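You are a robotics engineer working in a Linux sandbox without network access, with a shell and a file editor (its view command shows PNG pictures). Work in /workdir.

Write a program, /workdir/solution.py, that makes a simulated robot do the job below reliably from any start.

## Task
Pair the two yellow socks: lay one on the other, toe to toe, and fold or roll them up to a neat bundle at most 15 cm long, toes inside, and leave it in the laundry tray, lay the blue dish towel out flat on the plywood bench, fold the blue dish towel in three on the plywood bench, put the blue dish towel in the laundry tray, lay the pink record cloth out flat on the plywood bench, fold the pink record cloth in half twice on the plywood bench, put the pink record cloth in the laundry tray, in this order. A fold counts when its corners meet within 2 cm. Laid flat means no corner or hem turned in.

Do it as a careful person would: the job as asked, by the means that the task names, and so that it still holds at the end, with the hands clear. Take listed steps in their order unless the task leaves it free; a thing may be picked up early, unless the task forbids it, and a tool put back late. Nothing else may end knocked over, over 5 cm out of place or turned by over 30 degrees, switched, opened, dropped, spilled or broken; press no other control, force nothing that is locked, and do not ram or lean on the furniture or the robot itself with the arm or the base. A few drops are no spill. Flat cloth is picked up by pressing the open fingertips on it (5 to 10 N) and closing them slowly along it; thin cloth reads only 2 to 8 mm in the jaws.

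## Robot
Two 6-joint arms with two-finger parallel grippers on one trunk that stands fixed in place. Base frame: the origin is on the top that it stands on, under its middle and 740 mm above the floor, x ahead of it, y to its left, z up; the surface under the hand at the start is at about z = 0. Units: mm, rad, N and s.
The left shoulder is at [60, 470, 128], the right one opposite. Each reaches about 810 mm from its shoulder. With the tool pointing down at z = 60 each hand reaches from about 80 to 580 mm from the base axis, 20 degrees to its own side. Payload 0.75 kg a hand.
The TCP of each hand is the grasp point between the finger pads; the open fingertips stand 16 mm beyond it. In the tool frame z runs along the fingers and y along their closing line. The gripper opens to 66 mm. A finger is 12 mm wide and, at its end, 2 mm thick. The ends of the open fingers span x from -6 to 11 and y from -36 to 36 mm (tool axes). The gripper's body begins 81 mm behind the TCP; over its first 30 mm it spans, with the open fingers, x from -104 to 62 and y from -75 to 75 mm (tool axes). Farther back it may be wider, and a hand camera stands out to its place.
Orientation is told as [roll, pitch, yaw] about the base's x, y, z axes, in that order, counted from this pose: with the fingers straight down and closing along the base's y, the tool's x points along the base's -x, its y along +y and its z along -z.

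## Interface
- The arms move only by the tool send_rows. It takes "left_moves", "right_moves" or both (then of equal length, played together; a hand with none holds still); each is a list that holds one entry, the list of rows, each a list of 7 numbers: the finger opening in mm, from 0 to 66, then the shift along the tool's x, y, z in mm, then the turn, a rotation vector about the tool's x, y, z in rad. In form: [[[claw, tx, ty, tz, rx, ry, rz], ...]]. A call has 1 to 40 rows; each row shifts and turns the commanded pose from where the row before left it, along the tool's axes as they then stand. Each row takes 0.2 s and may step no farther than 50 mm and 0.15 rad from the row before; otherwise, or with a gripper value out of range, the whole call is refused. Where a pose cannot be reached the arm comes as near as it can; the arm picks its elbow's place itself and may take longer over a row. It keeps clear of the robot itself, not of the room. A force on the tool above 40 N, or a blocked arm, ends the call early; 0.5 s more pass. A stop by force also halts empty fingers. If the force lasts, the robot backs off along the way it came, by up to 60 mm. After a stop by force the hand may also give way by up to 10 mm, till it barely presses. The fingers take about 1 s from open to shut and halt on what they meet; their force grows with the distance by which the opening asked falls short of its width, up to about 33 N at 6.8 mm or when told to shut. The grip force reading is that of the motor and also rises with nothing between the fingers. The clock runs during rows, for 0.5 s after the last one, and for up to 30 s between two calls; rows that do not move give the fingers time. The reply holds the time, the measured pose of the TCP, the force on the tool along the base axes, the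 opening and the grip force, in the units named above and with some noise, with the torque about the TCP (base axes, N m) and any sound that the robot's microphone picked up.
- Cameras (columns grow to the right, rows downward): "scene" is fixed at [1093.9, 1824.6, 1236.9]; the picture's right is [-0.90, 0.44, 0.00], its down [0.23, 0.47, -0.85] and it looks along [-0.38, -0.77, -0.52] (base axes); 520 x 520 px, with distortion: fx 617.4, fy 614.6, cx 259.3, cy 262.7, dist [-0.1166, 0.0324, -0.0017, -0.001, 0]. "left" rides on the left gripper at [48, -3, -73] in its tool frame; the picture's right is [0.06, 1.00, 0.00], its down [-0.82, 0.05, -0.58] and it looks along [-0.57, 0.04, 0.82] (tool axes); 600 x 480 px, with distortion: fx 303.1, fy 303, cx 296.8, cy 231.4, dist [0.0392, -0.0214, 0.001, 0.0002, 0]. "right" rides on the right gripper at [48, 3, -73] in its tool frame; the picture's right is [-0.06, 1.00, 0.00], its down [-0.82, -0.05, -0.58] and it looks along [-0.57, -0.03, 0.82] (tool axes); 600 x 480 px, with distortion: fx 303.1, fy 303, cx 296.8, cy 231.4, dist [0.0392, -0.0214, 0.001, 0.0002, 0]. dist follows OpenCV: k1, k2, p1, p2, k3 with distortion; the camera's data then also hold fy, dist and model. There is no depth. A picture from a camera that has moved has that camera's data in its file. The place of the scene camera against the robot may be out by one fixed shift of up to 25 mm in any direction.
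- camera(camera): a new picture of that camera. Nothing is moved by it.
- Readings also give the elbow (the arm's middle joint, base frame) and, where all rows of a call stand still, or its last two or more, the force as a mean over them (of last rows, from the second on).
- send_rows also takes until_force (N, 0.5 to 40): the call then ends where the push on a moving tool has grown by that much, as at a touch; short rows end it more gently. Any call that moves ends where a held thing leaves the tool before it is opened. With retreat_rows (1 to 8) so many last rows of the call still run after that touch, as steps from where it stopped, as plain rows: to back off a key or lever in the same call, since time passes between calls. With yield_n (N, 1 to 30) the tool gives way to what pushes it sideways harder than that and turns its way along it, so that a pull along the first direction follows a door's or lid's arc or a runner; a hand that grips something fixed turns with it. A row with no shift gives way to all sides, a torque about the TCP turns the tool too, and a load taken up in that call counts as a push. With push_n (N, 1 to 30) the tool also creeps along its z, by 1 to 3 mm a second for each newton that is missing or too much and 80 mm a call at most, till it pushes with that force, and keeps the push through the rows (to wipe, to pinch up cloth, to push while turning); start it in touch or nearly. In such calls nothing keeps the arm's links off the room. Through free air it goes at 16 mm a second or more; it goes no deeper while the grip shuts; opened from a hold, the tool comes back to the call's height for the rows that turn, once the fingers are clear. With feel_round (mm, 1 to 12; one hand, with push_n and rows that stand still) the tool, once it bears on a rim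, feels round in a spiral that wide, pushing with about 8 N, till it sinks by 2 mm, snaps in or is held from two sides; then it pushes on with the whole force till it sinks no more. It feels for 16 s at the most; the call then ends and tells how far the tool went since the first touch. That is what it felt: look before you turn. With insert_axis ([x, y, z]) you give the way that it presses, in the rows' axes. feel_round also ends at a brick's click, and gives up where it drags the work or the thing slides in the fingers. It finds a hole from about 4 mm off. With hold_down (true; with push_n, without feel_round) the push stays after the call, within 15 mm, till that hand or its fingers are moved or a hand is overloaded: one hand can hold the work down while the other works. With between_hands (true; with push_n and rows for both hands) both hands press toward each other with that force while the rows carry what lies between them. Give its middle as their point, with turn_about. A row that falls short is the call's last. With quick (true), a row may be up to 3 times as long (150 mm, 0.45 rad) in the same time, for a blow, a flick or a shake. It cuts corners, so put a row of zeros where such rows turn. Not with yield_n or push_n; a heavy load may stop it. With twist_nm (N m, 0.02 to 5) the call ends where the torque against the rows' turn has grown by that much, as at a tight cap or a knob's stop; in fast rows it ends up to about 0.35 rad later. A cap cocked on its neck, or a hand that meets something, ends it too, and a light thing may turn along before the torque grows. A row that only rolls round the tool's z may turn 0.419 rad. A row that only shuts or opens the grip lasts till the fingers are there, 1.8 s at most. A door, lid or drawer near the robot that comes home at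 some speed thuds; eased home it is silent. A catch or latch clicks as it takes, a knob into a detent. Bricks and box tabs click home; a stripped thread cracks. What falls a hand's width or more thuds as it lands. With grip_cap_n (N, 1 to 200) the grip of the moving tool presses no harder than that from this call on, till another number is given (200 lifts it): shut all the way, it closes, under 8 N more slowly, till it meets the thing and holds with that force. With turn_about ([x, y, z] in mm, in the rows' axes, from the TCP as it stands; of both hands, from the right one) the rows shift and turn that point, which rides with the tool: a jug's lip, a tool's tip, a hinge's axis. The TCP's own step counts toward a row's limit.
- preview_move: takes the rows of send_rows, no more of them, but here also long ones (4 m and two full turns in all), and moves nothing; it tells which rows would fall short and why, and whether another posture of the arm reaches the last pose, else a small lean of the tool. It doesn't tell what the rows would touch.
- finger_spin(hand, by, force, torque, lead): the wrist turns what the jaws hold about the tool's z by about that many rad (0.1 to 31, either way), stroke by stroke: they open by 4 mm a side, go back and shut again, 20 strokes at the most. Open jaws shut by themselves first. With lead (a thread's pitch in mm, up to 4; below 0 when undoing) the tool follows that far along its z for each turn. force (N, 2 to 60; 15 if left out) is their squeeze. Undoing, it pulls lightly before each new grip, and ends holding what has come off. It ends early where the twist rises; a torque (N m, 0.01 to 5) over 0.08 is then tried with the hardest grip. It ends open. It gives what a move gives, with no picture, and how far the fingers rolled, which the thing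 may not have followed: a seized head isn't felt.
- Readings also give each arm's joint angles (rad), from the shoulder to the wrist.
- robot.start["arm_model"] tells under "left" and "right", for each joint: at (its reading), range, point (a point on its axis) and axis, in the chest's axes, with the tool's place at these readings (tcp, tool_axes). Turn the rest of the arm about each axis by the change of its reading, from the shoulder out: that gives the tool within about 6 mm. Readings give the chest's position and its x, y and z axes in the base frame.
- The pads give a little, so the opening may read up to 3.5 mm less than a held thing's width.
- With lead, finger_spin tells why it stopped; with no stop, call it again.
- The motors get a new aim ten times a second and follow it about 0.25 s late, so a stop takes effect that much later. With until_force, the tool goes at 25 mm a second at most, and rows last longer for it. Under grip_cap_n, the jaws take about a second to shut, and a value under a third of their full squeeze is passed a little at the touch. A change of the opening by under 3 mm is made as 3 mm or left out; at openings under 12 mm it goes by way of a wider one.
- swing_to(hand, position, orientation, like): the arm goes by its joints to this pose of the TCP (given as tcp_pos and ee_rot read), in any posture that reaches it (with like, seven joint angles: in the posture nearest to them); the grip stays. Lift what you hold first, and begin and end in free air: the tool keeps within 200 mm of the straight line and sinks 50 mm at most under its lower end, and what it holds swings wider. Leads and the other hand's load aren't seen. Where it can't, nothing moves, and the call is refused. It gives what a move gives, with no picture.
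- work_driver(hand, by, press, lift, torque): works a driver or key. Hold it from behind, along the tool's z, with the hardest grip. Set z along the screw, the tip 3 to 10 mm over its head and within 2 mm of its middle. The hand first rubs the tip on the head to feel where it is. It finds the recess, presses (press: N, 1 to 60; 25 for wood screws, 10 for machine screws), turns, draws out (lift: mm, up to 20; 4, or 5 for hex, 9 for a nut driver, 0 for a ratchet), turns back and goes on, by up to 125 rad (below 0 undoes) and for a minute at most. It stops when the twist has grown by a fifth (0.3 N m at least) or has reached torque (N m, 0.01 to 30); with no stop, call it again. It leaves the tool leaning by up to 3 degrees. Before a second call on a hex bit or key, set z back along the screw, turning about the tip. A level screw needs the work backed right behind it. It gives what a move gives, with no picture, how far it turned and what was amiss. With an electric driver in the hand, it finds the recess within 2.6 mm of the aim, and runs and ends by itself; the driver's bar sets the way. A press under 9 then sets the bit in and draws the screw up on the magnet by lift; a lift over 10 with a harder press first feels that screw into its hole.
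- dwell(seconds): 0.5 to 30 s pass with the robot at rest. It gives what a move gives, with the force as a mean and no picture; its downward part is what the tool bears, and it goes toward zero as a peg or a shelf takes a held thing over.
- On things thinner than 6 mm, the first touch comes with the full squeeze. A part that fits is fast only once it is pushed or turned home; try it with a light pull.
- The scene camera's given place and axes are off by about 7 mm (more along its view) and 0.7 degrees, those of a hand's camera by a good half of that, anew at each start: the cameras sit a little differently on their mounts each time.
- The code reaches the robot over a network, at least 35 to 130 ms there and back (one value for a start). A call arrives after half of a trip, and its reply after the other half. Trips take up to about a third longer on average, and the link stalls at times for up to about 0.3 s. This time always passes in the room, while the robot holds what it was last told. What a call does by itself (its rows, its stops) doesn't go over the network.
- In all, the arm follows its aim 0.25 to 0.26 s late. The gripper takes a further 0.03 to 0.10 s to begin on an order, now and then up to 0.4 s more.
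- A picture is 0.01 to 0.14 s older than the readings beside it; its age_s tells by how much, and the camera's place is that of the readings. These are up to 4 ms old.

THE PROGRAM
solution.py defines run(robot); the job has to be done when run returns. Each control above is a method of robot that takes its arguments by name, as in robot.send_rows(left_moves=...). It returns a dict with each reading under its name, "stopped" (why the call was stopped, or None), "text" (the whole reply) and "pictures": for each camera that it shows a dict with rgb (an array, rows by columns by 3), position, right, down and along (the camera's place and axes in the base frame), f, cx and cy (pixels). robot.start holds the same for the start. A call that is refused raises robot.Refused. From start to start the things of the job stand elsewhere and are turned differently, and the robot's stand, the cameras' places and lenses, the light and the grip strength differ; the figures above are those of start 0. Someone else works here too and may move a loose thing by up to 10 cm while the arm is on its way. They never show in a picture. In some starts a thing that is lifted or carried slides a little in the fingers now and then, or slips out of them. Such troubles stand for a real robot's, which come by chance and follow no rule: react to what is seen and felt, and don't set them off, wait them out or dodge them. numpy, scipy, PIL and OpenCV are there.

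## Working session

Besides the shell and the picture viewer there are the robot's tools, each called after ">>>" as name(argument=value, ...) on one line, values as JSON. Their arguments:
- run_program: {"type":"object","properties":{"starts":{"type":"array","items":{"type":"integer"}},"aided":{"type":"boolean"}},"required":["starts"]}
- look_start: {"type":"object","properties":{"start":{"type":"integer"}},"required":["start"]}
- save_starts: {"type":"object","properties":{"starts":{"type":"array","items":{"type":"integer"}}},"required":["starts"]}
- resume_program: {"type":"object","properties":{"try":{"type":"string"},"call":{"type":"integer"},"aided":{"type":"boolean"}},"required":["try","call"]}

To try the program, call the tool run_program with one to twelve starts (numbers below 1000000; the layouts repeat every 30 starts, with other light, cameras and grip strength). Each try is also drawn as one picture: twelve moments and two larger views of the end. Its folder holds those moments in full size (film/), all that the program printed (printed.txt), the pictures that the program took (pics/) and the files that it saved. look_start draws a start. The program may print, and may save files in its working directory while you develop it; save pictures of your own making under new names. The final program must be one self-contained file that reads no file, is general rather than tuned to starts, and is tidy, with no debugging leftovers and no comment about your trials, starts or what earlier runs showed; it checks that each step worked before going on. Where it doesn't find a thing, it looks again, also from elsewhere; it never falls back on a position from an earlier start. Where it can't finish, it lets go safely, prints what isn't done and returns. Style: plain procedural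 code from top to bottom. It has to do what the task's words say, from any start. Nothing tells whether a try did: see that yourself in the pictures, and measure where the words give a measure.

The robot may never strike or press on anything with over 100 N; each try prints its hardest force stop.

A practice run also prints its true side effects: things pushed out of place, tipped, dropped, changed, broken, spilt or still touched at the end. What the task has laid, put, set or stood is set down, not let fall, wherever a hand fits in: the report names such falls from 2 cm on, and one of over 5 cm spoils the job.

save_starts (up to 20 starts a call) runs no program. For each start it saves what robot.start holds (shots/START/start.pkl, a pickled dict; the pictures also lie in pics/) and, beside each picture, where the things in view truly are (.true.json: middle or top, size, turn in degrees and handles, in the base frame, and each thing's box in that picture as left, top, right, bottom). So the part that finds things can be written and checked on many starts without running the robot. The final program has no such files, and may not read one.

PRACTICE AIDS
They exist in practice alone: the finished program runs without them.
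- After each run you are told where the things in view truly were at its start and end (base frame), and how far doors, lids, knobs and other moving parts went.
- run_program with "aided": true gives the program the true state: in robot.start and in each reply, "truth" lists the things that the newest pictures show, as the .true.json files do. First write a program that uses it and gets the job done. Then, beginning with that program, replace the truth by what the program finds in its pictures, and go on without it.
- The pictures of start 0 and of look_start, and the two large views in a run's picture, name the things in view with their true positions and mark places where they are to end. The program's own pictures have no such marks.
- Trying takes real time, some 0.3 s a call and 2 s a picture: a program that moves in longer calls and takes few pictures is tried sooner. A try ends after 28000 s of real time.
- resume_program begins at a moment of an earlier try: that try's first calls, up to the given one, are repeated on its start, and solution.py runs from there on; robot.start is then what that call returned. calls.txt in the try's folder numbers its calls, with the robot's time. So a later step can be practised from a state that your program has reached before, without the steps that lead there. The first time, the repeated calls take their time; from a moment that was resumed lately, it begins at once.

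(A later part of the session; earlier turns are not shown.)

```bash
cd /workdir/dev; head -c 29000 e_cloth.py
```

```text
# ---------------------------------------------------------------- laying a cloth out flat

# A cloth is laid out along its lane. One that is short enough lands flatter when it is laid toward the robot: `away` is the cost of not doing so.
TOWEL = dict(name='blue dish towel', colour='blue', width=274.0, length=403.0, lane=10.0, away=0.0)
RECORD_CLOTH = dict(name='pink record cloth', colour='pink', width=259.0, length=259.0, lane=20.0, away=1.5)
TRAILS = {'right': (vec(190, 140), vec(0.6, -0.8)), 'left': (vec(450, 200), vec(-0.55, -0.83))}
PARKING = vec(295, -435)
NEARLY_FLAT, RIDGE = 0.85, 44.0


def share_of(cloth, shape):
    return shape['area'] / (cloth['width'] * cloth['length'])


def hem_grips(shape, box):
    """Grips on the hem at which a box begins, as near to its two corners as the cloth lies under the finger."""
    grips = []
    for j in (0, 1):
        along, inward = unit(box[0, 1 - j] - box[0, j]), unit(box[1, j] - box[0, j])
        places = [box[0, j] + inset * along + DEPTH * inward for inset in INSET + np.arange(0, 61, 5)]
        grips.append((next((at for at in places if shape['mask'][cell_of(at - 10 * along)]), places[-1]), inward))
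    return grips


def corner_grips(shape, corner, inward):
    """Three ways to pinch a corner, each with its cost: square to the hem that is to be held, along its own axis, or along the hem."""
    along = across(inward) * np.sign(across(inward) @ corner['inward'])
    ways, costs = (inward, corner['inward'], along), (0.0, 0.6 * abs(corner['inward'] @ inward) + 0.1, 1.2)
    if shape['doubled'] and corner['angle'] > 1.15:
        # With both fingers standing on the cloth, the pinch takes only the upper of two layers.
        grips = [(corner['at'] + 27 * corner['inward'] + RIDGE * way, way) for way in ways]
    else:
        grips = [(corner['at'] + 23 * corner['inward'] + (26 - 10 * corner['inward'] @ way) * way, way) for way in ways]
        grips[1] = tip_grip(shape, corner['at'])
    return zip(costs, grips)


def holds_on(cloth, shape):
    """The ways to hold a cloth in two places, each with its cost: best are two sound corners of a short hem."""
    width, length, line = cloth['width'], cloth['length'], shape['line']
    options = []
    if share_of(cloth, shape) > NEARLY_FLAT:
        for way in (vec(1, 0), vec(0, 1), vec(0, -1), vec(-1, 0)):
            box = box_of(shape, way)
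            hems = sides_of(box)[1]
            long = hems.mean() > width + 50
            cost = sum(min(dent(shape, at), 30) for at in box[0]) / 6 + np.clip((length if long else width) - hems[0] - 8, 0, 40) / 8
            options.append((cost - 6 + 7 * long + 2 * cloth['away'] * (way[0] >= 0), hem_grips(shape, box)))
        return options
    for a, b in permutations([c for c in corners_of(shape) if c['angle'] < 2.15], 2):
        arc = np.roll(line, -a['index'], 0)[:(b['index'] - a['index']) % len(line)]
        span, along = norm(b['at'] - a['at']), unit(b['at'] - a['at'])
        if len(arc) > len(line) / 2 or span < 175:
            continue
        bulge = cross(arc - a['at'], along)
        lines = (0, width), (1, length), (2.5, np.hypot(width, length))
        cost = min([cost + abs(full - span) / 60 for cost, full in lines if span < full + 14], default=9)
        cost += min(bulge.max(), 120) / 40 + max(-bulge.min() - 20, 0) / 10 + sum(max(c['angle'] - 1.75, 0) / 0.2 for c in (a, b))
        for (more_a, grip_a), (more_b, grip_b) in product(*(corner_grips(shape, c, across(along)) for c in (a, b))):
            options.append((cost + more_a + more_b, [grip_a, grip_b]))
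    return options


def best_hold(cloth, shape, anew, shun):
    """The most promising two-handed hold, with the turn that brings the hands abreast; None if none is any good.

    If it is to be done `anew`, a hold that turns the cloth is preferred, since the last one did no good.
    """
    best, least = None, 7.0
    for cost, pair in sorted(holds_on(cloth, shape), key=lambda option: option[0]):
        for left, right in (pair, pair[::-1]):
            span = left[0] - right[0]
            turn = wrap(np.pi / 2 - angle_of(span))
            room = norm(span) - 45 * sum(abs(inward @ unit(span)) for at, inward in pair)
            if cost < least and abs(turn) < 1.85 and room > 140 + 70 * np.clip(abs(turn) - 0.5, 0, 1):
                again = all(any(norm(at - 30 * inward - p) < 60 for p in shun) for at, inward in pair)
                total = cost + 0.4 * abs(turn) + anew * (abs(turn) < 0.6) + 2.5 * again + effort('left', left) + effort('right', right)
                total += cloth['away'] * (turned(left[1] + right[1], turn)[0] > -0.5)
                if total < least and wrist_gap({'left': left, 'right': right}, turn) > 235:
                    best, least = ({'left': left, 'right': right}, turn), total
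    log('RES hold', round(least, 1), best)  #DEV
    return best


def lay(cloth, shape, grips, turn):
    """Lifts a cloth with both hands, pulls it taut and lays it out, held hem first; returns where it was let go.

    A hem is laid down on its other face: so the crease of the pinch curls it up and does not tuck it under.
    The way from that hem to the other one is noted as the lead.
    """
    def abreast(x, z):
        # A cloth that is held by its long side goes to the right, where both hands will reach its short hem.
        y = min(cloth['lane'] if gap < width + 10 else -100, tray_edge() - 60 - gap / 2)
        return {h: pose((x, y + SIDE[h] * gap / 2), z, yaws[h], (0, -SIDE[h] * lean_for(gap))) for h in HANDS}

    if not take(shape, grips, dict.fromkeys(grips, turn), RIDGE + 2 if shape['doubled'] else 52):
        return [at for at, inward in grips.values()]
    width, length, gap = cloth['width'], cloth['length'], hand_gap()
    yaws = {h: np.clip(S['aim'][h][3] + turn + SIDE[h], -2.1, 2.1) - SIDE[h] for h in HANDS}
    inward = {h: turned(grips[h][1], turn) for h in HANDS}
    slack = min((full - 2 * INSET - gap for full in (width, length)), key=abs)
    if abs(slack) < 25:
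        gap += max(slack, 0) / 2
    elif carry(*hoist(abreast(270, 300))):
        gap = stretch(np.hypot(width, length) - 60)
    hang = (length if gap < width + 10 else width) - DEPTH
    way = vec(-1 if (inward['left'] + inward['right'])[0] < -0.5 and gap < length else 1, 0)
    run = min(hang + (35 if abs(gap + 2 * INSET - width) < 20 else 110), 390 if way[0] > 0 else 370)
    places = {h: leaning_back(h, p, way) for h, p in abreast(150 + run if way[0] > 0 else 220, 7).items()}
    log('RES lay', 'away' if way[0] > 0 else 'toward', round(gap), run, [p[4:] for p in places.values()])  #DEV
    if not spread(places, run * way, hang, brush=way):
        return []
    S['lead'] = -way
    if D.get('lay'): snap('left'); note('released', cloth['colour']); peek('released')  #DEV
    inward = {h: vec(-way[0] * abs(v[0]), v[1]) for h, v in inward.items()}
    stroke({h: (p[:2] + PIN * inward[h], inward[h]) for h, p in places.items()})
    return [p[:2] for p in places.values()]


def flaws_of(cloth, shape, slack):
    """Where a cloth that lies nearly flat falls short of its full outline: by how much, and a grip to stroke from."""
    box = box_of(shape, vec(1, 0))
    sizes = np.array(sides_of(box))
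    full = vec(cloth['length'], cloth['width'])[::1 if sizes[0].mean() > sizes[1].mean() else -1]
    axes = unit((box[1] - box[0]).sum(0)), unit((box[:, 1] - box[:, 0]).sum(0))
    lack = full * max((sizes.mean(1) / full).max() - 0.01, 1) - sizes.mean(1) + 2
    flaws = []
    for u, v in np.ndindex(5, 5):
        inward = vec((u == 0) - (u == 4), (v == 0) - (v == 4))
        if inward.any():
            along, beside = vec(4 - u, u) / 4, vec(4 - v, v) / 4
            at, way = beside @ (along @ box.swapaxes(0, 1)), unit(inward @ axes)
            short = np.maximum(full - 8, sizes.max(1) - 4) - [beside @ sizes[0], along @ sizes[1]]
            size = max(dent(shape, at) + 1, *np.abs(inward) * np.maximum(short, lack))
            flaws.append((size, at + max(52, 2 * dent(shape, at) + 18) * way, way))
    worst = []
    for size, at, way in sorted(flaws, key=lambda flaw: -flaw[0]):
        if size > 11 + slack and all(norm(at - grip[0]) > 100 for _, grip in worst):
            worst.append((size, (at, way)))
    log('RES flat?', sizes.round(0).tolist(), round(max(f[0] for f in flaws), 1), [g[1][0].round(0).tolist() for g in worst])  #DEV
    return worst


def flatten(cloth, shape, shun):
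    """Lifts, lays and strokes a cloth again and again, till it lies flat with its length away from the robot; returns it."""
    widest, in_vain, slack, stroked, hold = 0.0, 0, 0.0, False, None
    for attempt in attempts(40):
        share = share_of(cloth, shape)
        note(f"flatten {attempt} share {share:.2f}", cloth['colour'])  #DEV
        if share > NEARLY_FLAT:
            box, flaws = box_of(shape, vec(1, 0)), flaws_of(cloth, shape, slack)
            handy = (sides_of(box)[0].mean() > cloth['length'] - 50 and unit(box[1, 0] - box[0, 0])[0] > 0.92
                     and abs(shape['centre'][1] - cloth['lane']) < 70 and 125 < box[..., 0].min() and box[..., 0].max() < 630)
            if handy and not flaws:
                return shape
            if handy and flaws[0][0] < 45 and not stroked:
                for size, grip in flaws[:4]:
                    stroke({handier(grip): grip})
                shape, stroked = find(cloth['colour'], overview(shape['centre'][1]))[0], True
                slack += 1 if slack else 3
                continue
        in_vain, widest = (0 if share > min(widest + 0.04, NEARLY_FLAT) else in_vain + 1), max(widest, share)
        neat = shape['area'] > 0.88 * size_of(shape).prod()
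        shape['doubled'] = share < 0.6 and (hold is not None or neat)
        log('RES doubled', shape['doubled'])  #DEV
        roomy = share > (0.3 if neat or attempt > 3 else 0.38)
        hold = best_hold(cloth, shape, 3 * in_vain * (share < NEARLY_FLAT), shun) if in_vain < 3 and roomy else None
        if hold:
            shun = lay(cloth, shape, *hold)
        else:
            hand, grip = best_tip(shape, ('right', 'left'), shun)
            start, way = TRAILS[hand]
            hang = np.hypot(cloth['width'], cloth['length']) - DEPTH - 20
            run = way * min(hang + 110, 540 if hand == 'right' else 420)
            shun, widest = [start + run if trail(shape, hand, grip, start + run, run, hang) else grip[0]], 0.0
        shape, stroked = find(cloth['colour'], overview(cloth['lane'] - 30 if hold else -110))[0], False
    raise GiveUp('the %s does not lie flat' % cloth['name'])


# ---------------------------------------------------------------- folding a cloth and putting it away

FOLD_X, TRAY_AT_HAND = 380.0, vec(325, 35)

# The least and the most that a folded cloth may measure, in width and length, when its corners meet.
IN_THREE, IN_HALF, IN_FOUR = ((129, 269), (150, 293)), ((124, 254), (143, 284)), ((123, 126), (141, 143))


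def square_up(shape):
    """Draws a flat cloth that lies askew out along its shorter diagonal, or its corners could not meet."""
    for attempt in range(2):
        box = box_of(shape, vec(1, 0))
        diagonals = [(box[end, 1], box[1 - end, 0]) for end in (0, 1)]
        spans = [np.ptp(shape['line'] @ unit(left - right)) for left, right in diagonals]
        note(f"skew {spans[0] - spans[1]:.0f}", shape['colour'])  #DEV
        if np.ptp(spans) < 9:
            break
        ends = diagonals[np.argmin(spans)]
        inward = unit(ends[1] - ends[0])
        pull_apart({h: (at + 42 * SIDE[h] * inward, SIDE[h] * inward) for h, at in zip(HANDS, ends)}, 0.48 * np.ptp(spans) + 3)
        shape = find(shape['colour'], overview(shape['centre'][1]))[0]
    else: note('skew end', shape['colour'])  #DEV
    return shape


def grips_across(box, share, beyond):
    """By hand, grips near both sides of a box, so far beyond the line that cuts it at a share of its length."""
    line, inward = (1 - share) * box[0] + share * box[1], unit((box[1] - box[0]).sum(0))
    line = line[np.argsort(-line[:, 1])] + beyond * inward
    return {h: (at + 20 * unit(line.mean(0) - at), inward) for h, at in zip(HANDS, line)}


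def take_crease(shape, box, share):
    """Pinches a ridge up along the line at this share of a cloth's length; returns whether both hands have it.

    After a miss the cloth no longer lies flat, so there is only one try, and the next one is tilted otherwise.
    """
    grips, tilt = grips_across(box, share, RIDGE / 2), (0.02, 0.045, 0.0)[S['misses'] % 3]
    here = take(boxed(shape, box), grips, dict.fromkeys(grips, 0.0), RIDGE, tries=[(tilt, 0, 11)])
    note(f"fold {box.reshape(4, 2).round(0).tolist()} here {here}", shape['colour'])  #DEV
    S['misses'] += not here
    return bool(here)


def fold_in_three(shape, way):
    """Takes a cloth a third along `way` and lays that crease on the other hem, the first third trailing on top.

    It is left with that crease toward the robot.
    """
    box = box_of(shape, way)
    ends = grips_across(box, 1.0, 4 - RIDGE / 2)
    there = sight(boxed(shape, box), stances(ends, dict.fromkeys(ends, 0.0)), ends)
    if there and take_crease(shape, box, 1 / 3 if way[0] > 0 else 0.362):
        places = {h: pose(at + there[h], 10, S['aim'][h][3], S['aim'][h][4:]) for h, (at, inward) in ends.items()}
        if flip({h: leaning_back(h, p, ends[h][1]) for h, p in places.items()}, 26):
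            snap('left'); note('laid', shape['colour'])  #DEV
            stroke({h: (p[:2] - PIN * ends[h][1], -ends[h][1]) for h, p in places.items()})
            if way[0] > 0:
                snap('left'); note('unturned', shape['colour'])  #DEV
                middle, slant = (box[0] + 5 * box[1]).mean(0) / 6, angle_of(ends['left'][1])
                slide(middle, bearing('right', middle) - 0.1, np.pi - slant, [vec(235, TOWEL['lane'])])
            S['lead'] = vec(-1, 0)
    return find(shape['colour'], overview(shape['centre'][1]), 6.0)[0]


def fold_in_half(shape, way):
    """Lifts a cloth by its middle line till both halves hang, and lays them down along `way`, the crease leading."""
    box, goal = box_of(shape, way), vec(FOLD_X, -30) + 58 * way
    if take_crease(shape, box, 0.493):
        gap, turn = hand_gap(), wrap(angle_of(way) - angle_of((box[1] - box[0]).sum(0)))
        places = {h: pose(goal + vec(0, SIDE[h] * gap / 2), 8, p[3] + turn, p[4:]) for h, p in S['aim'].items()}
        if spread({h: leaning_back(h, p, way) for h, p in places.items()}, 150 * way, 115, 30, glide=105):
            snap('left'); note('laid', shape['colour'])  #DEV
            stroke({h: (p[:2] - PIN * way, -way) for h, p in places.items()})
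    return find(shape['colour'], overview(shape['centre'][1]), 6.0)[0]


def look_at_edge():
    """Pictures of the right edge of the bench; notes where that is."""
    pics = look_at(vec(FOLD_X, -430))
    S['edge'] = right_edge(pics, FOLD_X)
    return pics


def corner_toward(shape, way):
    """The corner of a folded cloth that lies farthest along `way`, and the direction that halves it."""
    box = box_of(shape, vec(1, 0))
    i, j = np.unravel_index((box @ way).argmax(), (2, 2))
    return box[i, j], unit(unit(box[1 - i, j] - box[i, j]) + unit(box[i, 1 - j] - box[i, j]))


def overhang(shape, locate, way, goal):
    """Slides a folded cloth till its end or corner toward `way` juts out so far over the right edge of the bench.

    `locate` tells where that is, and which way leads into the cloth. Returns the cloth anew, and a grip on the part that juts out or None.
    """
    for attempt in range(7):
        end, inward = locate(shape, way)
        juts, turn = S['edge'] - end[1], wrap(np.pi / 2 - angle_of(inward))
        note(f"overhang {juts:.0f} {inward}", shape['colour'])  #DEV
        if abs(juts - goal) < 3.6 + attempt and abs(turn) < 0.12 + 0.02 * attempt:
            return shape, (end + (juts - 2) * inward, inward)
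        path = [end + 92 * inward, vec(FOLD_X, S['edge'] - goal + 92 + np.clip(0.5 * (juts - goal), -5, 6))]
        turn = slide(path[0], -turn / 2, turn, path if abs(turn) > 0.8 else path[1:])
        shape, way = find(shape['colour'], look_at_edge(), shape['height'])[0], turned(-inward, turn)
    return shape, None


def take_overhang(tips, inward):
    """Reaches in from beside the bench, one finger under the jutting end, and grips all its layers flat."""
    def reach(beyond, z):
        return {'right': raised(shifted(grip, beyond * inward), z) - np.r_[(where('right') - S['aim']['right'])[:3], 0, 0, 0]}
    grip = pose(tips, 3, angle_of(inward) - np.pi / 2, 1.35 * inward)
    beside = raised(shifted(grip, -35 * inward), -3)
    travel({'right': raised(beside, 110)}, 56)
    for attempt in range(3):
        # Wide open, the lower finger gets under a drooping end, but it would also pass under the top of the bench.
        if (move({'right': beside, 'speed': 200}, {'right': shifted(beside, 10 * inward), 'speed': 50}, {'rows': 1})
                and move({**reach(-3, 1), 'speed': 80}, {'grip': {'right': 34}, 'rows': 3}, {**reach(4, 1), 'rows': 2}, {'rows': 1})):
            move({**reach(0, 3), 'grip': {'right': 0}, 'rows': 4}, {'rows': 4})
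            peek('shut', ['right']); log('RES gripped', where('right') - grip, state('right'))  #DEV
        on_bench = S['last']['right_opening'] > 22
        if holds('right') and not on_bench:
            return True
        move({'grip': {'right': 56}, 'rows': 4}, {'right': beside, 'speed': 80})
        if not on_bench:
            break
        grip = shifted(grip, -7 * inward)
    move({'right': raised(beside, 110)})
    return False


def lay_flap(shape, far, inward, length):
    """Turns the held end of a strip over onto its far end, which it sights on the way, since the strip may slide."""
    def stage(xy, z, lean):
        return pose(xy, z, angle_of(inward) - np.pi / 2, lean * inward)
    start = where('right')[:2]
    way = (2 * (far - start) @ inward - length) * inward
    legs = [{'right': stage(start + share * way, 5 + rise * norm(way), lean), 'speed': 120}
            for share, rise, lean in ((0.04, 0.12, 1.0), (0.2, 0.31, 0.6), (0.45, 0.4, 0.1), (0.68, 0.33, -0.35))]
    if not carry(*legs, {'rows': 1}):
        return put_down(['right'])
    slid = drift(dict(shape, window=25), snap('right'), far)
    note(f"over {slid} depth {length - (far - start) @ inward:.0f}", shape['colour'])  #DEV
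    goal = start + way + (0 if slid is None else slid @ inward) * inward
    set_down([{'right': stage(goal - 10 * inward, 34, -0.7), 'speed': 120}], {'right': stage(goal, 15, -0.7)}, 24, inward)


def fold_over(shape, way):
    """Folds a strip's right end onto its left end at the edge of the bench; its crease lies toward `way`."""
    def right_end(strip, outward):
        # That end may droop, so it is measured off from the other one.
        box = box_of(strip, -outward)
        inward = unit((box[1] - box[0]).sum(0))
        return box[1].mean(0) - length * inward, inward

    length = sides_of(box_of(shape, vec(0, 1)))[0].mean()
    look_at_edge()
    for attempt in range(3):
        shape, grip = overhang(shape, right_end, vec(0, -1), 24)
        if not grip:
            break
        tips, inward = grip[0] - 11 * way, grip[1]
        box = box_of(shape, inward)
        far = tips + (box[1].mean(0) - tips) @ inward * inward
        note(f"fold {box.reshape(4, 2).round(0).tolist()} here {S['edge']} {length:.0f}", shape['colour'])  #DEV
        if take_overhang(tips, inward):
            lay_flap(boxed(shape, box), far, inward, length)
        shape = find(shape['colour'], look_at_edge(), 7.0)[0]
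        if size_of(shape)[1] < 240 or size_of(shape)[0] > 150:
            break
    return shape


def tow_into_tray(shape):
    """Takes the folded towel by its far side and draws it into the tray, which is brought next to it.

    On that side the fingers get all three layers, and the loose lower hem trails, so that it cannot be tucked under.
    """
    def stage(beyond, z):
        return {h: pose(in_tray(beyond - TRAY_SIZE[0] / 2, SIDE[h] * gap / 2), z, p[3], p[4:]) for h, p in S['aim'].items()}
    way = vec(1, 0)
    fetch_tray(vec(shape['line'][:, 0].max() + 52 + TRAY_SIZE[0] / 2, shape['centre'][1]))
    for attempt in range(3):
        grips = grips_across(box_of(shape, -way), 0.0, 38)
        if take(shape, grips, dict.fromkeys(grips, 0.0), 56, 20, 3.5):
            gap = hand_gap() + 3
            peek('scooped'); note('scooped', 'blue')  #DEV
            places = stage(128, TRAY_FLOOR + 11)
            if set_down([{**stage(*point), 'speed': 150} for point in ((-35, 95), (25, 95), (65, 64), (112, 34))], places, 34, way):
                peek('released'); note('landed', 'blue')  #DEV
                stroke({h: (p[:2] - PIN * way, -way) for h, p in places.items()})
                snap('left'); note('landed stroked', 'blue')  #DEV
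            return
        shape = find(shape['colour'], overview(shape['centre'][1]), 6.0)[0]


def lift_into_tray(shape, way):
    """Takes a square pack by its loose corners, which lie toward `way`, and lays it in the tray.

    Only the right hand gets a finger under the pack, at the edge of the bench, so the tray is brought within its reach.
    """
    fetch_tray(TRAY_AT_HAND)
    for way in (way, vec(0, -1), vec(0, -1)):
        shape, grip = overhang(find(shape['colour'], look_at_edge(), 7.0)[0], corner_toward, way, 33)
        if grip and take_overhang(*grip):
            diagonal = unit(S['tray']['out'] + S['tray']['side'])
            place = pose(in_tray(40, -114), TRAY_FLOOR + 14, angle_of(diagonal) - np.pi / 2, 0.7 * diagonal)
            peek('lifted', ['right']); note('scooped', 'pink')  #DEV
            spread({'right': place}, -180 * diagonal, 165, 24)
            snap('right'); note('landed', 'pink')  #DEV
            return


def is_folded(shape, limits, ways, gap):
    """Whether a folded cloth has the square outline of its size, and its corners toward the `ways` meet within the gap."""
    size, slack = size_of(shape), max(gap - 20, 0) / 2
    judge(f"size {size} fill {shape['area'] / size.prod():.2f}", shape)  #DEV
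    if not ((limits[0] < size + slack).all() and (size - slack < limits[1]).all() and shape['area'] > 0.9 * size.prod()):
        return False
    for way in ways:
        at, inward = corner_toward(shape, way)
        hand = min(HANDS, key=lambda h: distance(h, at))
        out = bearing(hand, at)
        pic = look({hand: pose(at - 25 * inward, 55 + shape['height'], out + wrap(angle_of(inward) - out))})[0]
        note(f"gap {corner_gap(pic, shape, at, inward):.0f} {way}", shape['colour']); log('RES gapat', *at, *inward, shape['height'])  #DEV
        if corner_gap(pic, shape, at, inward) > gap:
            return False
    return True


def fold_towel(shape, gap):
    """Folds the towel in three and puts it in the tray; returns it anew, and whether all went well."""
    corners = [vec(x, y) for x in (-1, 1) for y in (1, -1)]
    shape = fold_in_three(shape, -S['lead'])
    if not is_folded(shape, IN_THREE, corners, gap + 5):
        return shape, False
    tow_into_tray(shape)
    put_tray_back()
    shape = find(shape['colour'], tray_pictures(), 10.0)[0]
    return shape, lies_in_tray(shape) and is_folded(shape, IN_THREE, corners, gap + 8)


def fold_record_cloth(shape, gap):
    """Folds the record cloth in half twice and puts it in the tray; returns it anew, and whether all went well."""
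    way, left = S['lead'], vec(0, 1)
    shape = fold_in_half(shape, way)
    if not is_folded(shape, IN_HALF, (left - way, -left - way), gap - 3):
        return shape, False
    shape = fold_over(shape, way)
    if not is_folded(shape, IN_FOUR, [left - way], gap + 1):
        return shape, False
    lift_into_tray(shape, left - way)
    put_tray_back()
    shape = find(shape['colour'], tray_pictures(), 11.0)[0]
    return shape, lies_in_tray(shape) and is_folded(shape, IN_FOUR, [vec(-1, -1)], gap + 5)


def fold_away(cloth, fold, pics):
    """Lays a cloth out flat, folds it and puts it in the tray; begins anew where a step comes out badly."""
    shape, shun = find(cloth['colour'], pics, 8.0)[0], []
    for attempt in attempts(20):
        shape, done = fold(square_up(flatten(cloth, shape, shun)), 20 + attempt / 2)
        if done:
            return
        shun = [corner_toward(shape, S['lead'] + vec(0, y))[0] for y in (1, -1)]
    raise GiveUp('the %s does not stay folded' % cloth['name'])


def park(cloth, pics):
    """Moves a heap to the far right, out of the way of the other things."""
    for attempt in range(4):
        shape = find(cloth['colour'], pics, 12.0)[0]
        if shape['line'][:, 1].max() < -285:
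            break
        grip = min(middle_grips(shape), key=lambda g: effort('right', g) + abs(g[1][0]))
        if take(shape, {'right': grip}, {'right': 0.0}, 60, top=50):
            place = moved_to('right', PARKING, 30)
            set_down(hoist({'right': raised(place, 230)}) + [{'right': raised(place, 50)}], {'right': place}, 60)
        pics = look_at(PARKING) + look_at(shape['centre'])
```

```bash
cd /workdir/dev; tail -c +29001 e_cloth.py; cat g_run.py
```

```text
# ---------------------------------------------------------------- the job

def run(robot):
    to_do = ['the socks, paired, in the tray', 'the dish towel, folded, in the tray', 'the record cloth, folded, in the tray']
    begin(robot)
    try:
        pics = survey()
        calibrate(pics)
        learn_bench(pics)
        find_tray(pics)
        heap = find(TOWEL['colour'], pics, 12.0)[0]['centre']
        park(RECORD_CLOTH, pics)
        pair_socks(overview(60))
        to_do.pop(0)
        fold_away(TOWEL, fold_towel, look_at(heap))
        to_do.pop(0)
        fold_away(RECORD_CLOTH, fold_record_cloth, look_at(PARKING))
    except (GiveUp, robot.Refused) as reason:
        print('Stopped: %s. Not done: %s.' % (reason, '; '.join(to_do)))
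        put_down(HANDS)
    move({h: raised(S['aim'][h], 260) for h in HANDS}, {h: rest(h) for h in HANDS})
```

```bash
cd /workdir/dev; cat a_arm.py d_see.py
```

```text
from itertools import permutations, product, takewhile

import numpy as np
import cv2
from scipy import ndimage
from scipy.spatial.transform import Rotation

# ---------------------------------------------------------------- the arms

HANDS = ('left', 'right')
SIDE = {'left': 1.0, 'right': -1.0}
UPPER_ARM, ELBOW_BEND, FOREARM, HAND = 305.94, 0.1974, 300.0, 199.7
DOWN = np.diag([-1.0, 1.0, -1.0])
TIP = np.array([3.0, 0.0, 16.0])
OPEN = 66.0
TIME_LIMIT = 1700.0

S = {}


class GiveUp(Exception):
    """A step cannot be finished."""


def attempts(count):
    """Counts tries at a step, for as long as there is time."""
    return takewhile(lambda attempt: S['last']['time_s'] < TIME_LIMIT, range(count))


def vec(*values):
    return np.array(values, float)


def norm(v):
    return float(np.linalg.norm(v))


def unit(v):
    return np.asarray(v, float) / (norm(v) + 1e-9)


def heading(angle):
    return vec(np.cos(angle), np.sin(angle))


def angle_of(v):
    return float(np.arctan2(v[1], v[0]))


def across(v):
    return vec(-v[1], v[0])


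def cross(a, b):
    return a[..., 0] * b[..., 1] - a[..., 1] * b[..., 0]


def wrap(angle):
    return (angle + np.pi) % (2 * np.pi) - np.pi


def turned(v, angle):
    return rot_z(angle)[:2, :2] @ v


def rot_z(a):
    c, s = np.cos(a), np.sin(a)
    return np.array([[c, -s, 0], [s, c, 0], [0, 0, 1.0]])


def rot_y(a):
    c, s = np.cos(a), np.sin(a)
    return np.array([[c, 0, s], [0, 1.0, 0], [-s, 0, c]])


def rot_vec(v):
    return cv2.Rodrigues(np.asarray(v, float))[0]


def forward(hand, q):
    """Place and axes of the TCP for six joint angles."""
    turn = rot_z(q[0])
    fore = turn @ rot_y(q[1] + q[2])
    axes = fore @ rot_z(q[3]) @ rot_y(q[4]) @ rot_z(q[5])
    upper = (turn @ rot_y(q[1] + ELBOW_BEND))[:, 2]
    return S['shoulder'][hand] + UPPER_ARM * upper + FOREARM * fore[:, 2] + HAND * axes[:, 2], axes


def inverse(hand, tcp, axes):
    """Joint angles for a TCP pose, or None where the wrist is out of reach."""
    w = tcp - HAND * axes[:, 2] - S['shoulder'][hand]
    d = norm(w)
    if not 100 < d < UPPER_ARM + FOREARM - 2:
        return None
    turn, slope = np.arctan2(w[1], w[0]), np.arctan2(np.hypot(w[0], w[1]), w[2])
    lift = slope - np.arccos((UPPER_ARM ** 2 + d * d - FOREARM ** 2) / (2 * UPPER_ARM * d)) - ELBOW_BEND
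    fore = slope + np.arccos((FOREARM ** 2 + d * d - UPPER_ARM ** 2) / (2 * FOREARM * d))
    m = (rot_z(turn) @ rot_y(fore)).T @ axes
    return vec(turn, lift, fore - lift, np.arctan2(m[1, 2], m[0, 2]),
               np.arccos(np.clip(m[2, 2], -1, 1)), np.arctan2(m[2, 1], -m[2, 0]))


def mirror(hand):
    return vec(-SIDE[hand], 1, 1, -SIDE[hand], 1, -SIDE[hand])


def joint_readings(hand):
    return np.delete(S['last'][hand + '_joint angles'], 2) * mirror(hand)


def read_pose(hand):
    last = S['last']
    return vec(*last[hand + '_tcp_pos']), Rotation.from_euler('xyz', last[hand + '_ee_rot']).as_matrix() @ DOWN


# A pose is [x, y, z, yaw, lean x, lean y]: where the fingertips are, which way the hand's camera
# faces, and how far (rad) the fingers tilt from straight down toward +x and +y.

def pose(xy, z, yaw, lean=(0, 0)):
    return vec(xy[0], xy[1], z, yaw, lean[0], lean[1])


def raised(p, z):
    return pose(p, z, p[3], p[4:])


def shifted(p, by):
    return pose(p[:2] + by, p[2], p[3], p[4:])


def frame_of(p):
    axes = rot_vec([p[5], -p[4], 0]) @ rot_z(p[3]) @ DOWN
    return p[:3] - axes @ TIP, axes


def backed(p, by):
    """A pose drawn back along the fingers."""
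    return p - np.r_[by * frame_of(p)[1][:, 2], 0, 0, 0]


def pose_of(hand, tcp, axes):
    z = axes[:, 2]
    lean = unit(z[:2]) * np.arccos(np.clip(-z[2], -1, 1))
    level = rot_vec([lean[1], -lean[0], 0]).T @ axes
    tip = tcp + axes @ TIP
    out = bearing(hand, tip)
    return pose(tip, tip[2], out + wrap(angle_of(-level[:, 0]) - out), lean)


def bearing(hand, xy):
    """The direction from a hand's shoulder to a place."""
    return angle_of(np.asarray(xy[:2]) - S['shoulder'][hand][:2])


def distance(hand, xy):
    return norm(np.asarray(xy[:2]) - S['shoulder'][hand][:2])


def motor_angles(hand, p):
    """What the motors must read for the fingertips to be truly at a pose; None if they cannot."""
    q = inverse(hand, *frame_of(p))
    if q is None:
        return None
    q = q - S['error'][hand][:6]
    fits = -1.7 < q[1] < 1.2 and 0.55 < q[2] < 3.0 and abs(q[3]) < 1.6 and 0.15 < q[4] < 2.16 and abs(q[5]) < 3.02
    return q if fits else None


def within_reach(hand, p, way, most=1.5):
    """The pose with as little further lean along `way` as brings it in reach, or None."""
    for extra in np.arange(0, most, 0.03):
        trial = p + np.r_[0, 0, 0, 0, way * extra]
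        if motor_angles(hand, trial) is not None:
            return trial
    return None


def where(hand):
    """The true pose of the fingertips, from the motors and the calibration."""
    return pose_of(hand, *forward(hand, joint_readings(hand) + S['error'][hand][:6]))


def motor_frame(hand, p):
    """What the TCP must read for the fingertips to be at a pose, leaning more or turning less if need be; else None."""
    out = bearing(hand, p)
    for way in (1, -1):
        for limit in (2.9, 2.6, 2.3):
            near = within_reach(hand, pose(p, p[2], out + np.clip(p[3] - out, -limit, limit), p[4:]), way * heading(out))
            if near is not None:
                return forward(hand, motor_angles(hand, near))
    return None


def step_between(a, b):
    return np.r_[a[1].T @ (b[0] - a[0]), cv2.Rodrigues(a[1].T @ b[1])[0].ravel()]


def split(a, b, parts):
    """The step from one frame to another, as so many rows."""
    turn = step_between(a, b)[3:] / parts
    frames = [(a[0] + (b[0] - a[0]) * k / parts, a[1] @ rot_vec(turn * k)) for k in range(parts + 1)]
    return [step_between(u, v) for u, v in zip(frames, frames[1:])]


def move(*legs, **options):
    """Plays legs one after the other; returns False if they are out of reach or the robot stopped on the way.

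    A leg is a dict: under a hand's name its next pose, 'grip' the openings by hand,
    'speed' in mm/s and 'rows' the least number of rows.
    """
    hands = [h for h in HANDS if any(h in leg or h in leg.get('grip', {}) for leg in legs)]
    if any(leg.get('speed', 0) > 245 for leg in legs):
        options['quick'] = True
    longest, widest = (148, 0.44) if 'quick' in options else (49, 0.147)
    rows = {h: [] for h in hands}
    aim, sent, grip = dict(S['aim']), dict(S['sent']), dict(S['grip'])
    for leg in legs:
        goal = {h: leg.get(h, aim[h]) for h in hands}
        opening = {h: leg.get('grip', {}).get(h, grip[h]) for h in hands}
        way = max(norm(goal[h][:3] - aim[h][:3]) for h in hands)
        turn = max(norm(goal[h][3:] - aim[h][3:]) for h in hands)
        count = int(max(leg.get('rows', 1), np.ceil(way / (0.2 * leg.get('speed', 230))), np.ceil(1.1 * turn / widest)))
        for share in np.arange(1, count + 1) / count:
            frame = {h: motor_frame(h, aim[h] + share * (goal[h] - aim[h])) if h in leg else sent[h] for h in hands}
            if None in frame.values():
                log('RES unreachable', aim, goal)  #DEV
                return False
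            steps = [step_between(sent[h], frame[h]) for h in hands]
            parts = 1 + int(max(max(norm(s[:3]) / longest, norm(s[3:]) / widest) for s in steps))
            for h in hands:
                width = grip[h] + share * (opening[h] - grip[h])
                rows[h] += [np.round(np.r_[width, s], 6).tolist() for s in split(sent[h], frame[h], parts)]
                sent[h] = frame[h]
        aim.update(goal)
        grip.update(opening)
    for first in range(0, len(rows[hands[0]]), 40):
        S['last'] = S['robot'].send_rows(**{h + '_moves': [rows[h][first:first + 40]] for h in hands}, **options)
        trace_move(hands, sent, len(rows[hands[0]]))  #DEV
        if S['last']['stopped'] or 'out of reach' in S['last']['text']:
            for h in hands:
                take_stock(h, 0 in (S['grip'][h], grip[h]))
                if joint_readings(h)[2] < ELBOW_BEND + 0.05:
                    bend_elbow(h)
            return False
    S['aim'], S['sent'], S['grip'] = aim, sent, grip
    return True


def take_stock(hand, told_to_shut=False):
    """Starts the bookkeeping of commands anew from the readings."""
    S['aim'][hand], S['sent'][hand] = where(hand), read_pose(hand)
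    opening = S['last'][hand + '_opening']
    S['grip'][hand] = 0.0 if told_to_shut and opening < 24 else float(np.clip(opening, 0.1, OPEN))


def realign(hand):
    """Sends a hand to its commanded pose anew and by its joints, since the robot shifts that while it keeps up a push."""
    tcp, axes = S['sent'][hand]
    q = inverse(hand, tcp, axes)
    like = np.insert((joint_readings(hand) if q is None else q) * mirror(hand), 2, 0.0)
    try:
        S['last'] = S['robot'].swing_to(hand=hand, position=tcp.tolist(), like=like.tolist(),
                                        orientation=Rotation.from_matrix(axes @ DOWN).as_euler('xyz').tolist())
        trace_move([hand], S['sent'], 0)  #DEV
    except S['robot'].Refused:
        take_stock(hand, S['grip'][hand] == 0)


def bend_elbow(hand):
    """Frees an arm whose elbow has snapped through at full stretch."""
    p = S['aim'][hand]
    p = raised(shifted(p, -60 * heading(bearing(hand, p))), max(p[2], 100))
    log('RES elbow', hand)  #DEV
    if motor_frame(hand, p):
        S['aim'][hand], S['sent'][hand] = p, motor_frame(hand, p)
        realign(hand)


def begin(robot):
    S.clear()
    S.update(robot=robot, last=robot.start, aim={}, sent={}, grip={}, doubted=False, misses=0, lead=vec(1, 0),
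             floor=dict.fromkeys(HANDS, 2.0), roll=dict.fromkeys(HANDS, 0.0), error={h: np.zeros(12) for h in HANDS})
    chest = vec(*robot.start['chest position'])
    S['shoulder'] = {h: chest + robot.start['arm_model'][h]['point'][1] for h in HANDS}
    for hand in HANDS:
        take_stock(hand)


# ---------------------------------------------------------------- seeing things on the bench

CELL = 2.0
ORIGIN = vec(-40, -600)
GRID = np.stack(np.meshgrid(np.arange(410) * CELL + ORIGIN[0], np.arange(650) * CELL + ORIGIN[1], indexing='ij'), -1)


def cell_of(xy):
    index = np.round((np.asarray(xy)[..., :2] - ORIGIN) / CELL).astype(int)
    return np.clip(index[..., 0], 0, GRID.shape[0] - 1), np.clip(index[..., 1], 0, GRID.shape[1] - 1)


def warped(pic, height):
    """A picture as seen from above on a level plane, and how well each cell is seen."""
    u, v = project(pic, np.dstack([GRID, np.full(GRID.shape[:2], height)]))
    rgb = cv2.remap(cv2.GaussianBlur(pic['rgb'].astype(np.float32), (0, 0), 0.7), u, v, cv2.INTER_LINEAR) + 2
    room = cv2.distanceTransform(np.pad(S['free'][pic['hand']][1:-1, 1:-1], 1), cv2.DIST_L2, 3)
    place = camera_pose(pic)[0]
    far = ((GRID - place[:2]) ** 2).sum(-1) + (place[2] - height) ** 2
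    return rgb, np.minimum(cv2.remap(room, u, v, cv2.INTER_LINEAR) / 25, 1) ** 2 * (300 * place[2] / far) ** 4


def learn_bench(pics):
    """Notes the tint of the bench in each camera, against which all colours are judged, and how far it reaches."""
    S['wood'] = {}
    middle = (np.abs(GRID - [350, -50]) < [200, 280]).all(-1)
    for hand in HANDS:
        views = [warped(p, 0) for p in pics if p['hand'] == hand]
        rgb = np.concatenate([view[middle & (weight > 0)] for view, weight in views])
        S['wood'][hand] = np.median(np.log(rgb[:, ::2] / rgb[:, 1:2]), 0)
    wood = ndimage.binary_opening(top_view(pics, 'wood', 0.0)[0], iterations=5)
    hull = cv2.convexHull(np.argwhere(wood)[:, ::-1].astype(np.int32))
    S['bench'] = cv2.fillConvexPoly(np.zeros(wood.shape, np.uint8), hull, 1) > 0
    for hand in HANDS:
        S['bench'] &= np.linalg.norm(GRID - S['shoulder'][hand][:2], axis=-1) > 130


def likeness(rgb, hand, colour):
    """Above zero where the colour is seen."""
    red, blue = np.moveaxis(np.log(rgb[..., ::2] / rgb[..., 1:2]) - S['wood'][hand], -1, 0)
    if colour == 'yellow':
        score = np.minimum(-blue - 0.23, 0.45 - np.abs(red - 0.1))
    elif colour == 'blue':
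        score = np.minimum(-red - 0.15, blue - 0.39)
    elif colour == 'pink':
        score = np.minimum(red + 0.6 * blue - 0.28, np.minimum(red, blue - 0.05))
    elif colour == 'wood':
        score = np.minimum(0.12 - np.abs(red), 0.14 - np.abs(blue))
    else:
        score = np.minimum(np.minimum(0.17 - np.abs(blue - 0.31), 0.16 - np.abs(red + 0.16)), rgb[..., 1] / 80 - 1)
    return np.clip(score, -0.15, 0.15)


def top_view(pics, colour, height):
    """Where on the bench the pictures show a colour, and where they show anything."""
    total, sure = np.zeros((2, *GRID.shape[:2]))
    for pic in pics:
        rgb, weight = warped(pic, height)
        seen = weight > 0
        score, bright = likeness(rgb[seen], pic['hand'], colour), rgb[seen].max(-1)
        weight = weight[seen] * ((bright > 62) | ((bright > 28) & (score > 0.1)))
        total[seen] += weight * score
        sure[seen] += weight
    known = sure > 1e-5
    score = cv2.GaussianBlur(np.where(known, total / (sure + 1e-12), -0.05), (0, 0), 0.8)
    return ndimage.binary_opening(score > 0), known


def shape_of(mask, known):
    """The outline of a patch, counterclockwise with a point every 2 mm, and which of it is truly seen."""
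    line = max(cv2.findContours(mask.astype(np.uint8), cv2.RETR_EXTERNAL, cv2.CHAIN_APPROX_NONE)[0], key=len)[:, 0, ::-1]
    line = ndimage.gaussian_filter1d(line * CELL + ORIGIN, 1.0, axis=0, mode='wrap')
    if cross(line, np.roll(line, -1, 0)).sum() < 0:
        line = line[::-1]
    closed = np.vstack([line, line[:1]])
    run = np.r_[0, np.cumsum(np.linalg.norm(np.diff(closed, axis=0), axis=1))]
    line = np.stack([np.interp(np.arange(0, run[-1], 2.0), run, closed[:, k]) for k in (0, 1)], 1)
    hidden = ndimage.binary_dilation(ndimage.binary_opening(~known & ~mask, iterations=2), iterations=4)
    return dict(mask=mask, known=known, line=line, seen=~hidden[cell_of(line)],
                area=mask.sum() * CELL ** 2, centre=GRID[mask].mean(0))


def patches(pics, colour, height):
    """The patches of a colour on the bench, the largest first."""
    mask, known = top_view(pics, colour, height)
    mask = ndimage.binary_fill_holes(mask)
    labels, count = ndimage.label(mask)
    sizes = np.bincount(labels.ravel(), minlength=count + 1)[1:] * CELL ** 2
    shapes = [shape_of(labels == k + 1, known) for k in np.argsort(-sizes) if sizes[k] > 3000]
    return [dict(s, colour=colour, height=height, all=mask, window=40) for s in shapes if S['bench'][cell_of(s['centre'])]]


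def line_through(points):
    """The middle and direction (first point toward last) of a line fit, and the largest miss."""
    middle = points.mean(0)
    way = np.linalg.svd(points - middle, full_matrices=False)[2][0]
    way = way * np.sign(way @ (points[-1] - points[0]))
    return middle, way, float(np.abs(cross(points - middle, way)).max())


def corners_of(shape):
    """The points where an outline turns sharply; the lower its flaw, the more one is like a cloth's corner."""
    line, count = shape['line'], len(shape['line'])
    before, after = line - np.roll(line, 12, 0), np.roll(line, -12, 0) - line
    turn = np.arctan2(cross(before, after), (before * after).sum(1))
    found = []
    for i in np.nonzero((turn > 0.7) & (turn == ndimage.maximum_filter1d(turn, 25, mode='wrap')))[0]:
        (a, back, rough_a), (b, ahead, rough_b) = (line_through(line[(i + s * np.arange(4, 21)) % count]) for s in (-1, 1))
        angle = np.arctan2(cross(ahead, back), ahead @ back) % (2 * np.pi)
        meet = a + back * cross(b - a, ahead) / cross(back, ahead) if 0.3 < angle < 2.8 else line[i]
        blunt = np.linalg.norm(line - meet, axis=1).min()
        found.append(dict(at=meet if blunt < 7 else line[i], index=i, hems=(ahead, back), inward=unit(ahead + back), angle=angle,
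                          flaw=abs(angle - np.pi / 2) / 0.25 + max(blunt - 3, 0) / 3 + (rough_a + rough_b) / 4))
    return found


def axis_of(shape, way):
    """Of the four directions along the smallest rectangle round an outline, the nearest to `way`."""
    slant = np.radians(cv2.minAreaRect(shape['line'].astype(np.float32))[2])
    return heading(angle_of(way) + wrap(4 * (slant - angle_of(way))) / 4)


def box_of(shape, way):
    """A four-sided fit to an outline: box[i, j] is the corner at end i along `way` and on side j across it."""
    line, ahead = shape['line'], axis_of(shape, way)
    local = line @ np.c_[ahead, across(ahead)]
    low, high = local.min(0), local.max(0)
    local = (2 * local - low - high) / (high - low)
    sides = {}
    for axis in (0, 1):
        for end in (0, 1):
            on_side = (np.abs(local[:, 1 - axis]) < 0.72) & (local[:, axis] * (2 * end - 1) > 0)
            fit = cv2.fitLine(line[on_side].astype(np.float32), cv2.DIST_L1, 0, 0.01, 0.01).ravel().astype(float)
            sides[axis, end] = fit[2:], fit[:2]
    box = np.zeros((2, 2, 2))
    for i, j in np.ndindex(2, 2):
        (a, u), (b, v) = sides[0, i], sides[1, j]
        box[i, j] = a + u * cross(b - a, v) / cross(u, v)
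    return box


def boxed(shape, box):
    """A patch whose outline is taken to be just its box."""
    corners = box.reshape(4, 2)[[0, 2, 3, 1]]
    inside = np.all([cross(b - a, GRID - a) > 0 for a, b in zip(corners, np.roll(corners, -1, 0))], 0)
    return dict(shape, all=inside, window=85)


def dent(shape, at):
    """How far a patch falls short of a place."""
    return 0.0 if shape['mask'][cell_of(at)] else np.linalg.norm(shape['line'] - at, axis=1).min()


def sides_of(box):
    """The two lengths and the two widths of a box."""
    return np.linalg.norm(box[1] - box[0], axis=1), np.linalg.norm(box[:, 1] - box[:, 0], axis=1)


def size_of(shape):
    """The width and the length of the smallest rectangle round an outline."""
    return np.sort(cv2.minAreaRect(shape['line'].astype(np.float32))[1])


def drift(shape, pic, at):
    """How far a picture shows the outline near a place from where it was; None if it is not there any more."""
    mask, known = top_view([pic], shape['colour'], shape['height'])
    mask = ndimage.binary_fill_holes(mask)
    i, j = cell_of(at)
    new, old = (np.pad((2.0 * m - 1) * k, size)[i:i + 2 * size + 1, j:j + 2 * size + 1].astype(np.float32)
                for m, k, size in ((mask, known, shape['window']), (shape['all'], 1, shape['window'] + 13)))
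    shifts = np.stack(np.mgrid[13:-14:-1, 13:-14:-1], -1) * CELL
    fit = cv2.matchTemplate(old, new, cv2.TM_CCORR) / max(np.abs(new).sum(), 1) - 1e-4 * (shifts ** 2).sum(-1)
    best = shifts[np.unravel_index(fit.argmax(), fit.shape)]
    log('    drift', pic['hand'], best, round(float(fit.max()), 2))  #DEV
    return best if fit.max() > 0.75 and norm(best) < 22 else None


def part_at(mask, seed):
    """The connected part of a mask that covers most of a region."""
    labels = ndimage.label(mask)[0]
    return labels == np.bincount(labels[seed], minlength=2)[1:].argmax() + 1


def corner_gap(pic, shape, corner, inward):
    """How far apart a close picture shows the corners of the layers at a corner of a folded cloth.

    Hems show as fine lines, so the top layer is what lies free of lines round the middle.
    """
    grey = np.log(pic['rgb'].sum(-1) + 6.0)
    xx, yy, xy = (ndimage.gaussian_filter(grey, 1.3, order) for order in ((0, 2), (2, 0), (1, 1)))
    local = np.stack(np.mgrid[-25:115, -60:61], -1).astype(float)
    middle = (np.abs(local - [100, 0]) < 20).all(-1)
    u, v = project(pic, np.dstack([corner + local @ np.array([inward, across(inward)]), np.full(middle.shape, shape['height'])]))
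    lines = cv2.remap(cv2.GaussianBlur(np.abs(xx + yy) + np.hypot(xx - yy, 2 * xy), (0, 0), 1.5), u, v, cv2.INTER_LINEAR)
    rgb = cv2.remap(cv2.GaussianBlur(pic['rgb'].astype(np.float32), (0, 0), 1.2), u, v, cv2.INTER_LINEAR) + 2
    cloth = part_at(ndimage.binary_opening((likeness(rgb, pic['hand'], shape['colour']) > 0) & (rgb.max(-1) > 45)), middle)
    top = part_at(ndimage.binary_opening(cloth & (lines < 2.1 * np.median(lines[middle])), iterations=3), middle)
    if not top.any():
        return np.inf
    tips = np.array([part[(part @ heading(slant)).argmin()] for part, slant in
                     ((local[top] - [7, 0], 0), (local[cloth], -0.55), (local[cloth], 0.55))])
    D['cg'] = rgb, cloth, top, tips  #DEV
    return np.linalg.norm(tips[:, None] - tips, axis=-1).max()


def right_edge(pics, x):
    """How far to the right the bench reaches about so far ahead."""
    wood = ndimage.binary_closing(top_view(pics, 'wood', 0.0)[0], iterations=2)
    (first, last), (_, inside) = cell_of([[x - 140, 0], [x + 140, -500]])
    runs = np.argmin(wood[first:last, inside::-1], axis=1)
    if (runs > 5).sum() < 20:
        raise GiveUp('the edge of the bench is not to be seen')
    return GRID[0, inside, 1] - (np.median(runs[runs > 5]) - 0.5) * CELL


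# ---------------------------------------------------------------- the tray

TRAY_SIZE, TRAY_FLOOR, TRAY_RIM = vec(350, 320), 4.0, 35.0


def beyond_rim(points, tray):
    """How far places lie outside a tray's rim; below zero inside it."""
    return (np.abs((points - tray['centre']) @ np.c_[tray['out'], tray['side']]) - TRAY_SIZE / 2).max(-1)


def fit_tray(pics):
    """Where an outline of the tray's size best parts white from wood; None if it fits nowhere.

    Of the tray's axes, `out` runs away from the robot and `side` to its left.
    """
    white = top_view(pics, 'white', TRAY_RIM)[0].astype(np.float32) - top_view(pics, 'wood', TRAY_RIM)[0]
    around = np.stack(np.mgrid[-125:126, -125:126], -1) * CELL
    best, most = None, 0.45
    for yaw in np.radians(np.arange(-30, 31)):
        tray = dict(centre=vec(0, 0), out=heading(yaw), side=across(heading(yaw)))
        gap = beyond_rim(around, tray)
        ring = -np.sign(gap) * np.maximum(22 - np.abs(gap), 0)
        fit = cv2.filter2D(white, -1, (ring / np.abs(ring).sum()).astype(np.float32), borderType=cv2.BORDER_CONSTANT)
        if fit.max() > most:
            best, most = dict(tray, centre=GRID[np.unravel_index(fit.argmax(), fit.shape)]), fit.max()
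    log('RES tray', best and (best['centre'], np.degrees(angle_of(best['out'])).round()), round(float(most), 2), truth('laundry')['centre'], truth('laundry')['yaw'])  #DEV
    return best


def in_tray(out, side):
    return S['tray']['centre'] + out * S['tray']['out'] + side * S['tray']['side']


def tray_edge():
    """How far to the left the bench is free of the tray."""
    return min(in_tray(end * TRAY_SIZE[0] / 2, -TRAY_SIZE[1] / 2)[1] for end in (-1, 1))
```

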